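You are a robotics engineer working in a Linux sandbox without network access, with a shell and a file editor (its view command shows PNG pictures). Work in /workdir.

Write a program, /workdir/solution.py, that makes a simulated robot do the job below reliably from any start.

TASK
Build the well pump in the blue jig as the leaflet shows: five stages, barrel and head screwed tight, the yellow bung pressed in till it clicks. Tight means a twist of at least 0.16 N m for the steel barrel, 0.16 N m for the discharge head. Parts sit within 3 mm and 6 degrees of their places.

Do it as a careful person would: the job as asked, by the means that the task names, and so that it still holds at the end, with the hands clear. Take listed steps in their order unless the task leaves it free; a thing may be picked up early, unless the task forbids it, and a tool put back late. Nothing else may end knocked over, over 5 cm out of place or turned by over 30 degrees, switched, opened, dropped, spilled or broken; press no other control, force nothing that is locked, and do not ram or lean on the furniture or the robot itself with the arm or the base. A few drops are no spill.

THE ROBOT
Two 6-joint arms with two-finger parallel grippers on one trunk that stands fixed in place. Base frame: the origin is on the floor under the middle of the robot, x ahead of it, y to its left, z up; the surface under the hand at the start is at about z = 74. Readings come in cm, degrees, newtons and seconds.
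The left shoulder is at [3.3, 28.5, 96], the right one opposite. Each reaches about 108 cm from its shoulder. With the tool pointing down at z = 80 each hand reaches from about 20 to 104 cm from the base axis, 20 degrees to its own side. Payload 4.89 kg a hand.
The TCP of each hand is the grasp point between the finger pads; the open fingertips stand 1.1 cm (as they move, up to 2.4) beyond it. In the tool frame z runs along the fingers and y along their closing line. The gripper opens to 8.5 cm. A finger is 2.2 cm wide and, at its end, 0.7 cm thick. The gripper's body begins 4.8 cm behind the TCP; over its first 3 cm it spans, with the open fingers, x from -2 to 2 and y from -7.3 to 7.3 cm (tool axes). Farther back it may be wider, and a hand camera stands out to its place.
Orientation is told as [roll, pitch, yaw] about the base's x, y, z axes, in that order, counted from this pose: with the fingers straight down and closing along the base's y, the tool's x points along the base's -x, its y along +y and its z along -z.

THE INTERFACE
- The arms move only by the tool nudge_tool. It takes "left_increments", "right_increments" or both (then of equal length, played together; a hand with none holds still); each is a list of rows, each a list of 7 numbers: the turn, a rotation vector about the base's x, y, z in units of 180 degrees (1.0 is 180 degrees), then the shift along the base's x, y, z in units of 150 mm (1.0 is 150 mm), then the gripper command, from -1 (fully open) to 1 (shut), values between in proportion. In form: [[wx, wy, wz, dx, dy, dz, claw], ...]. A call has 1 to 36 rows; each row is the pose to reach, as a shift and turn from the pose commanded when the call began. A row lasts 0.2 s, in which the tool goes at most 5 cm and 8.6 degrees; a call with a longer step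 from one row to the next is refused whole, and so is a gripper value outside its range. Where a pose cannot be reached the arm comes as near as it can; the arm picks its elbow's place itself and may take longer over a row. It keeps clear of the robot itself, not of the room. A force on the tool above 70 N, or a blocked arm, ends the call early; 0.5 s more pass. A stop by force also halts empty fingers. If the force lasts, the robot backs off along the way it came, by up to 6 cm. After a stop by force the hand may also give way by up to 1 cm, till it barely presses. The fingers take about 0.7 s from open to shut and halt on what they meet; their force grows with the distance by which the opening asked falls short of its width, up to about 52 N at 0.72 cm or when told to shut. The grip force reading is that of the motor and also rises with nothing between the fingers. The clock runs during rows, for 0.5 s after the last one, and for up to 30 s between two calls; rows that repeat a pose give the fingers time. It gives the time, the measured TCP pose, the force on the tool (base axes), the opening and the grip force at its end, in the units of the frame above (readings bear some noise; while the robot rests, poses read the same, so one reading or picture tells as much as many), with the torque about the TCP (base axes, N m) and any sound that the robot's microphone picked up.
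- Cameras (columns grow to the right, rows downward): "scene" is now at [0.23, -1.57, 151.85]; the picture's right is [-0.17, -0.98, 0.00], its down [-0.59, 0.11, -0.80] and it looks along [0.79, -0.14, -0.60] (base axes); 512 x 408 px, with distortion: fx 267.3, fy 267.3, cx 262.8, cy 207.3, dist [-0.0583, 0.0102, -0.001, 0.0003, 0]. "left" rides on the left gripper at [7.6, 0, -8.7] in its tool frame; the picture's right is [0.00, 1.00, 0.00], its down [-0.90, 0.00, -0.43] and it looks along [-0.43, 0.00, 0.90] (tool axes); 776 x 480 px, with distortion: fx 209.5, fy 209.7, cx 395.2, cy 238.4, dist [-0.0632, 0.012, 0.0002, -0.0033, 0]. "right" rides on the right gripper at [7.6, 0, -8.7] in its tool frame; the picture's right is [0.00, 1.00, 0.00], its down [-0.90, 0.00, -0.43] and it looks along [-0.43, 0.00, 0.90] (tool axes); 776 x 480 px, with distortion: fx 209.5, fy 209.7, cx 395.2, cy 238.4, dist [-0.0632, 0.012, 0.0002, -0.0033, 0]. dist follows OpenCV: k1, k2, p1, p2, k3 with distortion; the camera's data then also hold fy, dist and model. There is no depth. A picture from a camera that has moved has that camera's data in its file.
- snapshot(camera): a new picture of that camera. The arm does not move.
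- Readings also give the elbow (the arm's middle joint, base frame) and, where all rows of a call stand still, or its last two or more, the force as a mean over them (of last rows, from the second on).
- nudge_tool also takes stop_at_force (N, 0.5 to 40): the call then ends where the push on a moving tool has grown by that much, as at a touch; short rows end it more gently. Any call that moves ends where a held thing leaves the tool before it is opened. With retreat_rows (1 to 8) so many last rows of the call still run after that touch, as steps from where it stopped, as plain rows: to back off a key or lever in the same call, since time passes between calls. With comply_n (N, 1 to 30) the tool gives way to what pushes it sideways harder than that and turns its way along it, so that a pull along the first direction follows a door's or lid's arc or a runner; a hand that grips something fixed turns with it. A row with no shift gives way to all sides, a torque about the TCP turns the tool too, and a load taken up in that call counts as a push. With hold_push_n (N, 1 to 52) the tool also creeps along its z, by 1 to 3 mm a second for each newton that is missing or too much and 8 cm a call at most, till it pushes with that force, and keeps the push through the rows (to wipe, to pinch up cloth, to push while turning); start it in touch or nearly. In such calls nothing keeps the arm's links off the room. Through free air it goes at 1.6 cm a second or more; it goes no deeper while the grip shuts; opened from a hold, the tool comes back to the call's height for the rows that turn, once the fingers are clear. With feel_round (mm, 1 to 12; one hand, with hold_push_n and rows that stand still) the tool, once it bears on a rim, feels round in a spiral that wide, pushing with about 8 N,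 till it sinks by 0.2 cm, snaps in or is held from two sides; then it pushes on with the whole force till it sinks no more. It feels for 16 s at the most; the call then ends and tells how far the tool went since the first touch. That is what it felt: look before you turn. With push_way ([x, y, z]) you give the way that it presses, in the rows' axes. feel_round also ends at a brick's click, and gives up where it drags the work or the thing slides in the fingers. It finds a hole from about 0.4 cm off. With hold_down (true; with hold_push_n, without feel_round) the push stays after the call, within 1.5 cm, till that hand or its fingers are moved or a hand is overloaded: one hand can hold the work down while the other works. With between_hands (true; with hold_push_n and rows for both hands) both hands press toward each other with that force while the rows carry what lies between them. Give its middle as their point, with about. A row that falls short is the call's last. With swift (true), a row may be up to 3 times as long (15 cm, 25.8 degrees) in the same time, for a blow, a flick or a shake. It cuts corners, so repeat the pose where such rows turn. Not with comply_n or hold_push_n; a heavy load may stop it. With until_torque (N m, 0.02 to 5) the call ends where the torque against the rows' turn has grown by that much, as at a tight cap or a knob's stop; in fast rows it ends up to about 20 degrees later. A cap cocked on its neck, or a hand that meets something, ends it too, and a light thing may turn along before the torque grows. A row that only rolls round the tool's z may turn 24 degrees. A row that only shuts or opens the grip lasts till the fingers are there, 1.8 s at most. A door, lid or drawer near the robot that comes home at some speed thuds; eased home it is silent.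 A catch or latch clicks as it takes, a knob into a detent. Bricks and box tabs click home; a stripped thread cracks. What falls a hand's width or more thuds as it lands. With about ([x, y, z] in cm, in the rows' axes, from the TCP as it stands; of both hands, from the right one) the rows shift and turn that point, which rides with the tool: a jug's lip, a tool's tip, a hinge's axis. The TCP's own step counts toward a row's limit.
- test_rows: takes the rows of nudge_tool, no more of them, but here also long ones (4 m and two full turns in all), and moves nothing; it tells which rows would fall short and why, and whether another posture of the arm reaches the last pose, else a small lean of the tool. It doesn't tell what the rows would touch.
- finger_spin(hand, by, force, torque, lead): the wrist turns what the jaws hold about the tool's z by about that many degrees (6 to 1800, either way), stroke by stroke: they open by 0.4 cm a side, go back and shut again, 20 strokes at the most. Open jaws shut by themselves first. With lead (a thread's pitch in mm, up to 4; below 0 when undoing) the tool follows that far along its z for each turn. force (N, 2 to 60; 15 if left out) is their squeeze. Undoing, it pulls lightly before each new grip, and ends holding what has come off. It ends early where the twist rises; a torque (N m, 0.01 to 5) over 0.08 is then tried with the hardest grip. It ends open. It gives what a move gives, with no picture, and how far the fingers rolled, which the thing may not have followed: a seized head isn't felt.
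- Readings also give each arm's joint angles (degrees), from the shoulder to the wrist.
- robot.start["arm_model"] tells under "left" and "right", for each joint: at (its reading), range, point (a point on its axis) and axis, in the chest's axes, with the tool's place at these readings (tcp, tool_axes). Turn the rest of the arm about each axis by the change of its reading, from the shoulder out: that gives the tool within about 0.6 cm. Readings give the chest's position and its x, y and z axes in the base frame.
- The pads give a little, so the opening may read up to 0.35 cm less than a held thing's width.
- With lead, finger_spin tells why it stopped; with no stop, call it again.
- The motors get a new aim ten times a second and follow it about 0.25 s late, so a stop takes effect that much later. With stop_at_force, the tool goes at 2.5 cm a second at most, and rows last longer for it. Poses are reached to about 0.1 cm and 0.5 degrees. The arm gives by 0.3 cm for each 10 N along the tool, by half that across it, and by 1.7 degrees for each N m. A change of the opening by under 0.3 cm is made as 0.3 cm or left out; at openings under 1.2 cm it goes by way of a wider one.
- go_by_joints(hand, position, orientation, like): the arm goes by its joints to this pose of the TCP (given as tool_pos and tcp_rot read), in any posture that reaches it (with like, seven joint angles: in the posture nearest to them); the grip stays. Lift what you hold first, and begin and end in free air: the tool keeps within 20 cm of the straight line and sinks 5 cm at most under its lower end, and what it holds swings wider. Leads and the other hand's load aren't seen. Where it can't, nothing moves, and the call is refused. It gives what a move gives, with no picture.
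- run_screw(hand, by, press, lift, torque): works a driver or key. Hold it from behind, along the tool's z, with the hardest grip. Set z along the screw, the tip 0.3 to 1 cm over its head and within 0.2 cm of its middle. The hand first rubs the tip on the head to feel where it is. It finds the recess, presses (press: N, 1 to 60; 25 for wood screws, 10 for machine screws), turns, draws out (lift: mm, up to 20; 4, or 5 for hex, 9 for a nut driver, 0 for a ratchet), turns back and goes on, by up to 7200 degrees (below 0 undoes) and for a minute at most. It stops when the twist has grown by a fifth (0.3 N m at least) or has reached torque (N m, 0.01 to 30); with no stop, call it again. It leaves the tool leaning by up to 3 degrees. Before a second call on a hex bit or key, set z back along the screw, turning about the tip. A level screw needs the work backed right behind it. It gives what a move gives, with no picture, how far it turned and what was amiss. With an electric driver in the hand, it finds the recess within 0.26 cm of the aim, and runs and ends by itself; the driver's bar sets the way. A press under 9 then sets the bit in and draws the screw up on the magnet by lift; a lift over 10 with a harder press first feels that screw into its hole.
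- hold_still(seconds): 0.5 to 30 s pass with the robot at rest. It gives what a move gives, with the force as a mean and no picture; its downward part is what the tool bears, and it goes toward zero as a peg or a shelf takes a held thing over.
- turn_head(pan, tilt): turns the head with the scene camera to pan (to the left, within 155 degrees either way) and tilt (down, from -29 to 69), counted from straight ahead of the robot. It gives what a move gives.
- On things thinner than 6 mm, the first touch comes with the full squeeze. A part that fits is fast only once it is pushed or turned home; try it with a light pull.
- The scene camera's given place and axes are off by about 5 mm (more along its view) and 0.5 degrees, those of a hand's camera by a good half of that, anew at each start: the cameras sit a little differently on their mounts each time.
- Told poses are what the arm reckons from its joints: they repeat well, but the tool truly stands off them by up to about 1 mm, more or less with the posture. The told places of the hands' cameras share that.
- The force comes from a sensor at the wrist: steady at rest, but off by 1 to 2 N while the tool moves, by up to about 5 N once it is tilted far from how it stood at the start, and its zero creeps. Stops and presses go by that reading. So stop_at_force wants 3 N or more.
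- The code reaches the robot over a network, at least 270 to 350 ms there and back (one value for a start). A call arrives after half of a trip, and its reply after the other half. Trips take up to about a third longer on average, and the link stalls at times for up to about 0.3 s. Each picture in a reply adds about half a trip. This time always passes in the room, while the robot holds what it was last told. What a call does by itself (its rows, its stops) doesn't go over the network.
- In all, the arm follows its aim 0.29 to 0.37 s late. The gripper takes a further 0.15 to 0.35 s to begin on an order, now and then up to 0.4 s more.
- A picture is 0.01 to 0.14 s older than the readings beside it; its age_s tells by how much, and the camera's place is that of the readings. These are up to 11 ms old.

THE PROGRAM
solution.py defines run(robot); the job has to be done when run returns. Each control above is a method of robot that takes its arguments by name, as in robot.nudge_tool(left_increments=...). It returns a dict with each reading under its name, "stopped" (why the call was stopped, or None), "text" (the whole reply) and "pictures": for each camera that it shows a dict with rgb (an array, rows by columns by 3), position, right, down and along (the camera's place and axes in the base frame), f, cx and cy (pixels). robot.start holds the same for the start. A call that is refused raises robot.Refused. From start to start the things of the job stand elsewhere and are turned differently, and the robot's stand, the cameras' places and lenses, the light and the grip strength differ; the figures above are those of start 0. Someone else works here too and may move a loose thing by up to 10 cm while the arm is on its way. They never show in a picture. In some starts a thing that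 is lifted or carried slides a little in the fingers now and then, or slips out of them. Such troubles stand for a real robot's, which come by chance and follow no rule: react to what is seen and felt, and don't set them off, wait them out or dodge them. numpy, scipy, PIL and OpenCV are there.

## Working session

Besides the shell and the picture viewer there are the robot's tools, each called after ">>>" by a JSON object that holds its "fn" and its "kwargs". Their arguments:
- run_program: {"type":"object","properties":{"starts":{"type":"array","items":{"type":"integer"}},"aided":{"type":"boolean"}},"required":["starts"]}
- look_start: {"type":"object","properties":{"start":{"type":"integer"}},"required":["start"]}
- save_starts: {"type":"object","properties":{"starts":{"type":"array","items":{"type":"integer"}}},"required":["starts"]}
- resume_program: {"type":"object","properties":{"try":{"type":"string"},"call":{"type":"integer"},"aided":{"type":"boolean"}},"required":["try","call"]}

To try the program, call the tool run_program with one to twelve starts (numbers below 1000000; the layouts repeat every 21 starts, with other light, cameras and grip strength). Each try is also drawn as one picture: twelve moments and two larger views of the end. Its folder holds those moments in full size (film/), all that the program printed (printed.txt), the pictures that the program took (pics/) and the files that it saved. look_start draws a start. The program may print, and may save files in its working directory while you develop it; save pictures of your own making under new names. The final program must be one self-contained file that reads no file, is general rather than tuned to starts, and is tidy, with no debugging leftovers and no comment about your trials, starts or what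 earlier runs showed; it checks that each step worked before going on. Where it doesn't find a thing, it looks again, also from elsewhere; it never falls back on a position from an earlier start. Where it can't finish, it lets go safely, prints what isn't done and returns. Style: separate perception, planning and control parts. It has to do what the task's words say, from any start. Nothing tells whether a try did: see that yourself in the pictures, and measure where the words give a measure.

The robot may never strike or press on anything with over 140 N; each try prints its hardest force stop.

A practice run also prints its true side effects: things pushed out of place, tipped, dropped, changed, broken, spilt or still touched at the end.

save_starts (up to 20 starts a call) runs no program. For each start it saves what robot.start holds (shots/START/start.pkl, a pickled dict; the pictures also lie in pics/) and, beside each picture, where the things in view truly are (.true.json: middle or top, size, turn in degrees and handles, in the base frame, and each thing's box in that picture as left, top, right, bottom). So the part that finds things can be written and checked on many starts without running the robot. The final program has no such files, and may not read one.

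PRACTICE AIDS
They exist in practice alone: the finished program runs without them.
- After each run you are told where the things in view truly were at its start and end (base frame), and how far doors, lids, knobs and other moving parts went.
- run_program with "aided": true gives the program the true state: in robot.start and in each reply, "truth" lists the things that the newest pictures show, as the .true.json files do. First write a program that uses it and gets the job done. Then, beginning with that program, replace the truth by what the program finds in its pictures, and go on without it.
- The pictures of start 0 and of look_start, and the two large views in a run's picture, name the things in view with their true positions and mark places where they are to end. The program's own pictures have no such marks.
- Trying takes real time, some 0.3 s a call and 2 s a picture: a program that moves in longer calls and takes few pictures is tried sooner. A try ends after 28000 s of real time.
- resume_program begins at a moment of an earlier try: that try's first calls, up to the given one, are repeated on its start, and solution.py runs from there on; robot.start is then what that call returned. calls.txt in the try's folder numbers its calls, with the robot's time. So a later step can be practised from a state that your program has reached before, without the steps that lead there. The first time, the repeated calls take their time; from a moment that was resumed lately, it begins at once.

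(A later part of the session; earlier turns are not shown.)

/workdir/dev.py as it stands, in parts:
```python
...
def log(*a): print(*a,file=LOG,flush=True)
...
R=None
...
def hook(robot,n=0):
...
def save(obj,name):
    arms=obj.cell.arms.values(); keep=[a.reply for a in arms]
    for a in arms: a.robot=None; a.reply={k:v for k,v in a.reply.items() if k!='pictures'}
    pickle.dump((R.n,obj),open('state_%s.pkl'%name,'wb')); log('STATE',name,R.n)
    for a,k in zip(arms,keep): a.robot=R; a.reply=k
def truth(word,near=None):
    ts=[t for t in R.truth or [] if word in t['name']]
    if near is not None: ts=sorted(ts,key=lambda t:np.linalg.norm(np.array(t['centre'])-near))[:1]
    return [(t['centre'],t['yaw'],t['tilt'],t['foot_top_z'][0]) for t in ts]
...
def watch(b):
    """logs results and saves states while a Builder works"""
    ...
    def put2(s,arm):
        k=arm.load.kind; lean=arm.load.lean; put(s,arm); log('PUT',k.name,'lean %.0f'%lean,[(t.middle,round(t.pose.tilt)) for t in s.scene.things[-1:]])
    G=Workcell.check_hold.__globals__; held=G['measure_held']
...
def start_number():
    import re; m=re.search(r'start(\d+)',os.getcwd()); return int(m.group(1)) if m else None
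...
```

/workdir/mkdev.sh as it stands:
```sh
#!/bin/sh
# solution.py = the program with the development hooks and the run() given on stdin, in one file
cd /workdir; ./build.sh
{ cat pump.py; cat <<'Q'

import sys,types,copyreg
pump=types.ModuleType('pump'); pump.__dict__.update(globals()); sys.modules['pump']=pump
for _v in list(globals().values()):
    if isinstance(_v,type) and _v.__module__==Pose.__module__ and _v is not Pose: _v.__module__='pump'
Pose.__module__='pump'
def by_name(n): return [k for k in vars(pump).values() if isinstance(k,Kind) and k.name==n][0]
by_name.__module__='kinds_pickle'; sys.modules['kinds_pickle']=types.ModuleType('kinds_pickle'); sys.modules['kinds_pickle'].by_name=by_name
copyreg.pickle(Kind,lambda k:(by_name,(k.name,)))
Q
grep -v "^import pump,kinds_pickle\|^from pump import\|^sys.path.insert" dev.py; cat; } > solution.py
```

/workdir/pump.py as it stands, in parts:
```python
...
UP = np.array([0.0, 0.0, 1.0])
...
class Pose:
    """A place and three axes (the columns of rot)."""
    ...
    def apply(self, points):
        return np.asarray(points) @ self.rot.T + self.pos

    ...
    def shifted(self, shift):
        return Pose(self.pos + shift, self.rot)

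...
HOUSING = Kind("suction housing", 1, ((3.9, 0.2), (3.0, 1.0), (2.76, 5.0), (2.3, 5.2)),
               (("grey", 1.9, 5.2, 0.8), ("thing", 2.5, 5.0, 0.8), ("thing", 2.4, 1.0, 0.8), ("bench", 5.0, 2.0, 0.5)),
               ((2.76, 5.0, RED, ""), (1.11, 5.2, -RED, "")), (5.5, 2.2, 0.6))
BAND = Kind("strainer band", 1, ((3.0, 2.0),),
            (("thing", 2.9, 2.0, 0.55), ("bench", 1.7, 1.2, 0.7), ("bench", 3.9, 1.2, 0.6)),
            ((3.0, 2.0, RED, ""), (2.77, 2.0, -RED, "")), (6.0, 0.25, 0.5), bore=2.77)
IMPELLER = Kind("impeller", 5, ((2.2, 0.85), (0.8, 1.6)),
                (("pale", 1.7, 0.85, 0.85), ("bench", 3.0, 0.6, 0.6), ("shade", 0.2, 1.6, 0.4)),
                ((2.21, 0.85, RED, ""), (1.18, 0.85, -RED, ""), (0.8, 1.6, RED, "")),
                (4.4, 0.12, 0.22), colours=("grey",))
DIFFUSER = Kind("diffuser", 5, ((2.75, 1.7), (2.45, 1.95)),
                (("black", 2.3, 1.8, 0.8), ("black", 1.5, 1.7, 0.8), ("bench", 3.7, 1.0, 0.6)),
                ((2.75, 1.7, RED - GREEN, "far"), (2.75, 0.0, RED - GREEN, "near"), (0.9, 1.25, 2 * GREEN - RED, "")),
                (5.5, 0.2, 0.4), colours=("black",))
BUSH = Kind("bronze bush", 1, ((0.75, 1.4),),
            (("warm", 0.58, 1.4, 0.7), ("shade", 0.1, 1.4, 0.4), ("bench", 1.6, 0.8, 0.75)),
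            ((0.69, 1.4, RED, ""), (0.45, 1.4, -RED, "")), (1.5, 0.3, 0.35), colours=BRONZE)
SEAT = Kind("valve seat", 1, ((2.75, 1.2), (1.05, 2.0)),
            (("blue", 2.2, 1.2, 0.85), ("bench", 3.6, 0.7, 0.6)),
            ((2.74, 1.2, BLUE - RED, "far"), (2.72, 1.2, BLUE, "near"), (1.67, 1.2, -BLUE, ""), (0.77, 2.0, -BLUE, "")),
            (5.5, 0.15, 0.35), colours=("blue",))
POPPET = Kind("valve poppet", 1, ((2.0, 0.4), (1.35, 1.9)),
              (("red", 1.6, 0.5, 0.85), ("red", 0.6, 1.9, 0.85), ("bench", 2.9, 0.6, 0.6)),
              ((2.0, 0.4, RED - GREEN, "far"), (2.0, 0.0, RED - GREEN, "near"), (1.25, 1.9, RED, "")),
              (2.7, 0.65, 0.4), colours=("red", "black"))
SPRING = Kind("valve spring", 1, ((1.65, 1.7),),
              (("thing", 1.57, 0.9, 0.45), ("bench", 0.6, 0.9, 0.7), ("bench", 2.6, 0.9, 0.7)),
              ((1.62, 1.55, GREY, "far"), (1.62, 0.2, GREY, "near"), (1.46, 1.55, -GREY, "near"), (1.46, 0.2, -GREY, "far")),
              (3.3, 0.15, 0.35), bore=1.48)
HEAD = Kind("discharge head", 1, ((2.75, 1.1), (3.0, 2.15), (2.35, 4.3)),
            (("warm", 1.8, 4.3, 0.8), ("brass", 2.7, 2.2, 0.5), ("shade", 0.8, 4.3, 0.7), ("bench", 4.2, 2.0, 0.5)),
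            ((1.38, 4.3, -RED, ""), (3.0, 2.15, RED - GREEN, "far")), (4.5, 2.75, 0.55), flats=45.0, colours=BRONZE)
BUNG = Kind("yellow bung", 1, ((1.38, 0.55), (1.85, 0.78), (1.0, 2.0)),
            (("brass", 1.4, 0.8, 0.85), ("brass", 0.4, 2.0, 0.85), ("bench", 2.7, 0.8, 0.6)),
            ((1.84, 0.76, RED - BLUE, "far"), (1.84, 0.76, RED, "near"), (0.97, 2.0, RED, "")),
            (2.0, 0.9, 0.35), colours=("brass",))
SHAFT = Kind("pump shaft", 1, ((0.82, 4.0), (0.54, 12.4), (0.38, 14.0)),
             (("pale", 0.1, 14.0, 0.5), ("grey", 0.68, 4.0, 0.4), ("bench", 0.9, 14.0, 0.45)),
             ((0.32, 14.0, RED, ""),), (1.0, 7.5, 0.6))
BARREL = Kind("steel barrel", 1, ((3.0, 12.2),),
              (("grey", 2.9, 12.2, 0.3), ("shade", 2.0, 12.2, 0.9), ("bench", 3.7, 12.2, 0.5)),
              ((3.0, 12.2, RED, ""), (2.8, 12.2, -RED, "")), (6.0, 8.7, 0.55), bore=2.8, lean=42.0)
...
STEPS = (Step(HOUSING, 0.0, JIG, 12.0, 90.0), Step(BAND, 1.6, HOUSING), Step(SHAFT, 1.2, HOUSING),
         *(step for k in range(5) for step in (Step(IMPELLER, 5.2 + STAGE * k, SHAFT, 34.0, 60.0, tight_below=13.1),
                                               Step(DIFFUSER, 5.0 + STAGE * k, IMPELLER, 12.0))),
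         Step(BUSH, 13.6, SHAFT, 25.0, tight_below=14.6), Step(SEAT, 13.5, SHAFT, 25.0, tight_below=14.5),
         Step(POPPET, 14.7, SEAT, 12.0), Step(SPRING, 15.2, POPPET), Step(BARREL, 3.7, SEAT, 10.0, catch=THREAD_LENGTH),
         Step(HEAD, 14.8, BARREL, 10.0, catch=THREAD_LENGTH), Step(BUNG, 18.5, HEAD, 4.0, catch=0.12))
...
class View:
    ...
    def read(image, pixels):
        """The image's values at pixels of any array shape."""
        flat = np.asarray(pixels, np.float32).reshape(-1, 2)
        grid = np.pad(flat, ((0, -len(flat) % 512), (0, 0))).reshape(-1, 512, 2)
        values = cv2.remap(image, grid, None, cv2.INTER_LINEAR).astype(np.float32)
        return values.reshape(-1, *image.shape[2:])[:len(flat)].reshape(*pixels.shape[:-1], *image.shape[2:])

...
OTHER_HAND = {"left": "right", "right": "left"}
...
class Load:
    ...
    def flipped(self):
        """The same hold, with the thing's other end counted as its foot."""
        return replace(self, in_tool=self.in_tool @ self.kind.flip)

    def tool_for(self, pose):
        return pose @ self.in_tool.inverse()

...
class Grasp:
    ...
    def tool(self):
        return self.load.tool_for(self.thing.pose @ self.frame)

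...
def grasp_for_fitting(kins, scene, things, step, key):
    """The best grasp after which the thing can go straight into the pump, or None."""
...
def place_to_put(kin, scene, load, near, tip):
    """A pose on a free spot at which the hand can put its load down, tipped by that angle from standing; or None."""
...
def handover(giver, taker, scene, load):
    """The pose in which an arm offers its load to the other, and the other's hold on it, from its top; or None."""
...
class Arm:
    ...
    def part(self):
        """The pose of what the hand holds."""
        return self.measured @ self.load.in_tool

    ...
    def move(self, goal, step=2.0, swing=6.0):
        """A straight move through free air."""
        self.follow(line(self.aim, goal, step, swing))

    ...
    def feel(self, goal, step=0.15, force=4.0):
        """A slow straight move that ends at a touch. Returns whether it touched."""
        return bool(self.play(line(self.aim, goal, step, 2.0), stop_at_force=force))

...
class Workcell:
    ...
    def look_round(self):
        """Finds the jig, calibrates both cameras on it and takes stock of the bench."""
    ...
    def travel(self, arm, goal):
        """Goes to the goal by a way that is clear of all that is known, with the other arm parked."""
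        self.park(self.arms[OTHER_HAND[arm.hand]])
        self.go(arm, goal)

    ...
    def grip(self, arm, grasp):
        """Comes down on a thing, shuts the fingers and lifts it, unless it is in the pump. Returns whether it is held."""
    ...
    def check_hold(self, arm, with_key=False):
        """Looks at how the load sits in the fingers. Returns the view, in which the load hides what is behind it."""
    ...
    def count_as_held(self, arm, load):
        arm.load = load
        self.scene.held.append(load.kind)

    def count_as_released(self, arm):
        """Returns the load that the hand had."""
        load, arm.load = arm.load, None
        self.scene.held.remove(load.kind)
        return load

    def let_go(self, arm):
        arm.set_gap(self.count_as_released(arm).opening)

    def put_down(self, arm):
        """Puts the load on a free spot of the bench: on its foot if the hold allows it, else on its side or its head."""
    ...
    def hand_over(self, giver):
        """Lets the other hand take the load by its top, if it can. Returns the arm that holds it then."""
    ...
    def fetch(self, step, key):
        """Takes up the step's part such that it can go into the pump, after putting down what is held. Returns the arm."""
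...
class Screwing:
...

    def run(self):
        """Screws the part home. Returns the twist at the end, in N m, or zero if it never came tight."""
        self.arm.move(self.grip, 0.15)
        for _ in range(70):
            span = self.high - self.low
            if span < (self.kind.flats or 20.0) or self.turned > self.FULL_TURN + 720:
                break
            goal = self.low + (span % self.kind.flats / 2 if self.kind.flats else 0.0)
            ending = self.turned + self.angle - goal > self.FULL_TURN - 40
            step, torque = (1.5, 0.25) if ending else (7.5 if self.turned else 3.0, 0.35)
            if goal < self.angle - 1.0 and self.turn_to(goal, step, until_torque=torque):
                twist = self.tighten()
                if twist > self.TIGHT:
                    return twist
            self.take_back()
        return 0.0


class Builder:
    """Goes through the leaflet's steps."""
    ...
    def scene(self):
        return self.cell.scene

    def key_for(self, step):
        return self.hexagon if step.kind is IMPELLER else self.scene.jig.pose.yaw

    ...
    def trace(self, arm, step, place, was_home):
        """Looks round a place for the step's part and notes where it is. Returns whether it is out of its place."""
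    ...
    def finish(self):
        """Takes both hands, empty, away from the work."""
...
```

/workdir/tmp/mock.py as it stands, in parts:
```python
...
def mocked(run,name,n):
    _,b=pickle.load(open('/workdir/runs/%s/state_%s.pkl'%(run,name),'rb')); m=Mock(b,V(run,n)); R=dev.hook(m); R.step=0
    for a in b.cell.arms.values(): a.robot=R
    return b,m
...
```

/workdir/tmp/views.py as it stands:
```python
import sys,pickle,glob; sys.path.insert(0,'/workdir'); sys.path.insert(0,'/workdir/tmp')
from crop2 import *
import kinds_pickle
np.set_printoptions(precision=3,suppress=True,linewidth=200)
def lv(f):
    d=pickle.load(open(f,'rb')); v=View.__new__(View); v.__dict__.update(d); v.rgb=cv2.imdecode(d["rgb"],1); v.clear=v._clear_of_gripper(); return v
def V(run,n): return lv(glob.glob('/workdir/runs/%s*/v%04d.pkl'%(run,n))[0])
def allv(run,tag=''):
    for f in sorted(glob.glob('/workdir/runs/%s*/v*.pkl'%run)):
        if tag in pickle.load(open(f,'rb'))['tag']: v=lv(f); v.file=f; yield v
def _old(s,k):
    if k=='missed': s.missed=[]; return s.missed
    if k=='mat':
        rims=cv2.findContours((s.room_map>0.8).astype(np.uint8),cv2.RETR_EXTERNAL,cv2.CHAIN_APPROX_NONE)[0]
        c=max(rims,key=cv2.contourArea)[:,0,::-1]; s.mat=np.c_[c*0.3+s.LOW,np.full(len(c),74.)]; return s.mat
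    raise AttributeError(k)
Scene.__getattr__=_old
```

```bash
cd /workdir; cat tmp/mock.py tmp/t52.py tmp/t57.py
```

```text
import sys,pickle,os; sys.path.insert(0,'/workdir/tmp'); os.chdir('/tmp')
from views import *
import dev
class Mock:
    class Refused(Exception): pass
    def __init__(s,b,view):
        s.b=b; s.pose={h:a.aim for h,a in b.cell.arms.items()}; s.r=dict(b.cell.arms['right'].reply); s.start=s.r; s.view=view; s.tot=0; s.rows=0; s.calls=0; s.width=4.5; s.limit=1e9
        s.r.update({k:v for k,v in b.cell.arms['left'].reply.items() if k.startswith('left')})
    def nudge_tool(s,**kw):
        s.calls+=1; s.r=dict(s.r); s.r['stopped']=None; s.r['text']=''
        for h in ('left','right'):
            rows=kw.get(h+'_increments')
            if not rows: continue
            p0=s.pose[h]; prev=np.zeros(7); assert len(rows)<=36
            for r in rows:
                r=np.array(r); s.rows+=1
                assert np.linalg.norm(r[3:6]-prev[3:6])*15<=5 and np.linalg.norm(turn_vector(from_turn_vector(r[:3]*180)@from_turn_vector(prev[:3]*180).T))<=8.6,(r,prev)
                if r[6]>.99: s.tot-=(r[2]-prev[2])*180
                prev=r; s.pose[h]=Pose(p0.pos+r[3:6]*15,from_turn_vector(r[:3]*180)@p0.rot)
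                if 'until_torque' in kw and s.tot>s.limit: s.r['stopped']='torque'; s.limit=s.tot; break
            s.r[h+'_finger_gap']=max((1-r[6])*4.25,s.width); s.r[h+'_torque']=[0,0,max(0,s.tot-s.limit)*.1]
            p=s.pose[h]; s.r[h+'_tool_pos']=p.pos; s.r[h+'_tcp_rot']=Rotation.from_matrix(p.rot@TOOL_DOWN.T).as_euler('xyz',degrees=True)
        return s.r
    def hold_still(s,seconds): return s.r
    def snapshot(s,camera):
        v=s.view; return {'text':'','pictures':{camera:dict(rgb=v.rgb,f=v.focal[0],fy=v.focal[1],cx=v.centre[0],cy=v.centre[1],dist=v.dist)}}
def mocked(run,name,n):
    _,b=pickle.load(open('/workdir/runs/%s/state_%s.pkl'%(run,name),'rb')); m=Mock(b,V(run,n)); R=dev.hook(m); R.step=0
    for a in b.cell.arms.values(): a.robot=R
    return b,m
if __name__=='__main__':
    b,m=mocked('018_start0','head_down',1129); arm=b.cell.arms['right']; dev.watch(b); m.limit=1072
    b.line_up=lambda arm,step: arm.part.shifted(UP*2)
    b.lower=lambda *a: 0.0
    print(b.fit(arm,STEPS[18]),m.calls,m.rows,m.tot)
    b.finish()
    b,m=mocked('018_start0','head_down',1129); arm=b.cell.arms['right']
    print(b.work_in(arm,STEPS[3]))
    try: b.click_in(arm)
    except Trouble as e: print(e)
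    print(b.after_drop(STEPS[16])); b.finish()
    b,m=mocked('018_start0','bung_over',1129); m.width=2; b.finish()
import sys; sys.path.insert(0,'/workdir/tmp')
from mock import *
import time
# a whole recovery on recorded pictures: the snapshot is the recorded one, whatever the pose
b,m=mocked('020_start45','b0',368); dev.watch(b); cell=b.cell; arm=cell.arms['left']
from t49 import case
os.chdir('/workdir'); s,kind,place,views,mine,wrong=case('runs/020_start45/search_368.pkl'); os.chdir('/tmp')
cell.scene=s; import itertools; it=itertools.cycle(views); look=Arm.look; Arm.look=lambda a: next(it)
t=time.time(); print(cell.locate(arm,kind,place),m.calls,m.rows,time.time()-t)
m.width=1.0; cell.bring_out(SHAFT); print(m.calls,[ (t.middle,t.pose.tilt,t.tumbled) for t in s.choice_of(SHAFT)])
s.things=[t for t in s.things if t.kind is not SHAFT]; t=time.time(); cell.search_bench(SHAFT); print(m.calls,time.time()-t); b.finish()
import sys,time; sys.path.insert(0,'/workdir/tmp')
from views import *
for run,kind in (('63',BUNG),('65',HEAD),('68',DIFFUSER),('70',DIFFUSER)):
    _,b=pickle.load(open('/workdir/runs/021_start%s/state_stopped.pkl'%run,'rb')); c=b.cell; s=c.scene
    th=s.choice_of(kind)[0]
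    for K in [kind]+([IMPELLER,SEAT,POPPET,HOUSING] if run=='70' else []):
        if K is not kind:
            s.things.remove(th); th=Thing(K,K.resting(turn([1,0,0],180),th.middle),tumbled=True); s.things.append(th)
        t=time.time(); gs=possible_grasps(c.kins,s,[th],False); t1=time.time()-t
        t=time.time(); g=grasp_for_righting(c.kins,['left','right'],s,[th]); print(run,K.name,len(gs),'%.1fs %.1fs'%(t1,time.time()-t),g and (g.hand,round(g.load.lean),round(g.cost,2)))
        if not g: continue
        for h in ('left','right'):
            t=time.time(); p=handover(c.kins[h],c.kins[OTHER_HAND[h]],s,g.load)
            if p:
                part,hold=p; a,bb=g.load.tool_for(part),hold.tool_for(part)
                pts=a.apply(hand_points(g.load.width)); room=min(distance_to(f,bb.inverse().apply(pts)) for f in hand_faces(hold.opening))
                print('   ',h,'%.1fs'%(time.time()-t),part.pos,part.axis.round(2),'lean',round(hold.lean),'room %.2f'%room,c.kins[h].solve(a).round(),c.kins[OTHER_HAND[h]].solve(bb).round(),'camz %.2f %.2f'%(a.rot[2,0],bb.rot[2,0]),place_to_put(c.kins[OTHER_HAND[h]],s,hold,part.pos,0.0) is not None)
            else: print('   ',h,None)
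```

```bash
cd /workdir; cat > tmp/practice.py <<'P'
REV={BUNG:dict(profile=((1.0,1.22),(1.85,1.45),(1.38,2.0)),grip=(3.7,1.0,0.35)),
     HEAD:dict(profile=((2.35,2.15),(3.0,3.2),(2.75,4.3)),grip=(6.0,2.3,0.55),flats=0.0),
     POPPET:dict(profile=((1.35,1.5),(2.0,1.9)),grip=(4.0,1.0,0.35)),
     SEAT:dict(profile=((1.05,0.8),(2.75,2.0)),grip=(5.5,0.85,0.35)),
     IMPELLER:dict(profile=((0.8,0.75),(2.2,1.6)),grip=(4.4,0.8,0.3)),
     DIFFUSER:dict(profile=((2.45,0.25),(2.75,1.95)),grip=(5.5,0.4,0.4))}
def step_of(kind): return [s for s in STEPS if s.kind is kind][0]
def leave(b,arm,tip,rise=0.0):
    cell=b.cell; load=arm.load; pose=place_to_put(arm.kin,cell.scene,load,arm.part.pos,tip); goal=load.tool_for(pose)
    cell.travel(arm,goal.shifted(UP*3)); arm.move(goal.shifted(UP*1.2))
    if not rise: arm.feel(goal.shifted(-UP*1.5),0.15,5.0)
    top=arm.part.apply(UP*load.kind.height); cell.let_go(arm); arm.move(arm.aim.shifted(-arm.aim.axis*6.0),1.0); return top
def regain(b,kind):
    st=step_of(kind); n0=R.n
    for _ in range(4):
        try:
            arm=b.cell.fetch(st,b.key_for(st)); break
        except Slid as e: print('slid',R.n)
        except Dropped as e:
            print('dropped',R.n); top=e.arm.part.apply(UP*kind.height); b.cell.let_go(e.arm); b.trace(e.arm,st,top,False)
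    t=truth(kind.name[-4:],arm.part.pos); print('  regained',kind.name,n0,R.n,'true tilt',t and t[0][2],'off',t and (np.array(t[0][0])-arm.part.apply(UP*kind.height/2)).round(2))
    b.cell.put_down(arm)
def flip(b,kind):
    cell=b.cell; st=step_of(kind); arm=cell.fetch(st,b.key_for(st)); fake=replace(kind,**REV[kind])
    load=cell.count_as_released(arm); cell.count_as_held(arm,replace(load.flipped(),kind=fake))
    try: arm=cell.hand_over(arm)
    finally:
        for a in cell.arms.values():
            if a.load: load=cell.count_as_released(a); cell.count_as_held(a,replace(load.flipped(),kind=kind))
    print('flip',kind.name,R.n,'lean %.0f'%arm.load.lean)
    top=leave(b,arm,180.0 if arm.load.lean>90 else 0.0); b.trace(arm,st,top,False); print('  lies',truth(kind.name[-4:],top)); regain(b,kind)
def topple(b,kind):
    cell=b.cell; st=step_of(kind); arm=cell.fetch(st,b.key_for(st))
    top=leave(b,arm,arm.load.lean+66.0,1.0); b.trace(arm,st,top,False); print('topple',kind.name,R.n,truth(kind.name[-4:],top)); regain(b,kind)
def stand(b,kind):
    cell=b.cell; st=step_of(kind); arm=cell.fetch(st,b.key_for(st))
    top=leave(b,arm,0.0); b.trace(arm,st,top,False); print('stand',kind.name,R.n,truth(kind.name[-4:],top)); regain(b,kind)
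def slide(b,kind):
    cell=b.cell; st=step_of(kind); arm=cell.fetch(st,b.key_for(st)); d=min(2.5,0.6*(kind.height-kind.grip[1])); cell.regrips=0
    arm.move(arm.aim.shifted(UP*1.0)); arm.load.in_tool=arm.load.in_tool@Pose(UP*d)
    try: cell.check_hold(arm); print('slide',kind.name,'NOT seen',d); arm.load.in_tool=arm.load.in_tool@Pose(-UP*d)
    except Slid: print('slide',kind.name,'seen',R.n)
    regain(b,kind)
PLAN={84:[(flip,DIFFUSER),(stand,SHAFT),(slide,BARREL),(topple,POPPET)],85:[(flip,IMPELLER),(stand,BARREL),(topple,HEAD),(slide,DIFFUSER)],
      86:[(flip,BUNG),(slide,SHAFT),(topple,HOUSING),(flip,DIFFUSER)],87:[(flip,HEAD),(topple,BUNG),(topple,SPRING),(slide,HOUSING)],
      88:[(flip,SEAT),(topple,SHAFT),(topple,BUSH),(slide,HEAD)],89:[(flip,POPPET),(topple,DIFFUSER),(topple,BAND),(slide,IMPELLER)],
      90:[(topple,IMPELLER),(topple,SEAT),(flip,BUNG),(stand,SHAFT)],91:[(topple,DIFFUSER),(topple,HOUSING),(flip,HEAD),(slide,BUNG)],
      92:[(flip,IMPELLER),(topple,BUSH),(topple,POPPET),(topple,SPRING)],93:[(flip,DIFFUSER),(topple,HEAD),(topple,SHAFT),(topple,BUNG)]}
def run(robot):
    b=Builder(hook(robot)); watch(b); b.cell.look_round(); save(b,'b0')
    for k,(f,kind) in enumerate(PLAN[start_number()]):
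        R.step=k; b.cell.regrips=0; log('EXERCISE',f.__name__,kind.name); save(b,'e%d'%k)
        try: f(b,kind)
        except Exception as e:
            log(traceback.format_exc()); print('FAILED',f.__name__,kind.name,R.n,repr(e)[:200])
            try:
                save(b,'f%d'%k)
                if isinstance(e,Dropped): b.cell.let_go(e.arm)
                b.finish()
            except Exception as e: print('finish',repr(e)[:100])
            b.scene.held=[]
    b.finish()
P
./mkdev.sh < tmp/practice.py; python3 tmp/lint.py pump.py
cat > tmp/t63.py <<'P'
import sys; sys.path.insert(0,'/workdir/tmp')
from mock import *
import time,pump
from dev import *
exec(open('/workdir/tmp/practice.py').read().split('def run(')[0])
# hand-over and slide paths on the mock robot
for kind in REV:
    b,m=mocked('021_start69','b0',180); R=dev.R; cell=b.cell; th=[t for t in b.scene.things if t.kind is kind][0]; cell.regrips=0
    g=grasp_for_fitting(cell.kins,b.scene,[th],step_of(kind),0.0); arm=cell.arms[g.hand]; cell.travel(arm,g.tool.shifted(UP*3)); b.scene.things.remove(th)
    fake=replace(kind,**REV[kind]); m.width=max(fake.grip_width,kind.grip_width); arm.claw=1.0
    cell.count_as_held(arm,replace(g.load.flipped(),kind=fake)); t=time.time()
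    p=handover(arm.kin,cell.kins[OTHER_HAND[arm.hand]],b.scene,arm.load); 
    if p: m.width=p[1].width
    arm.load.width=min(arm.load.width,m.width)
    a2=cell.hand_over(arm); load=cell.count_as_released(a2); cell.count_as_held(a2,replace(load.flipped(),kind=kind))
    print(kind.name,p is not None,a2 is not arm,'lean',a2.load.lean,m.calls,'%.0fs'%(time.time()-t)); 
    if a2 is not arm: print('   ',leave(b,a2,180.0),m.calls); b.finish()
P
python3 tmp/t63.py
```

```text
unused local half_width slab
unused local section slab
unused local bulk rests
undefined self top
unused local name genexpr
unused local at residuals
unused local at residuals
unused local cells layer
unused local foot _walls
unused local slope _walls
unused local place review
unused local kind choice_of
unused local without obstacles
unused local near at
unused local pose column
unused local robot __init__
unused []
long lines 0 lines 2305
yellow bung True True lean 145.0 8 1s
    [70.   0.  72.5] 16
discharge head True True lean 145.0 8 0s
    [70.  -2.  72.5] 15
valve poppet True True lean 145.0 10 1s
    [82.  12.  72.5] 16
valve seat True True lean 145.0 8 1s
    [70.   0.  72.5] 16
impeller True True lean 145.0 10 1s
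    [70.   0.  72.5] 16
diffuser True True lean 145.0 8 1s
    [70.   0.  72.5] 16
```

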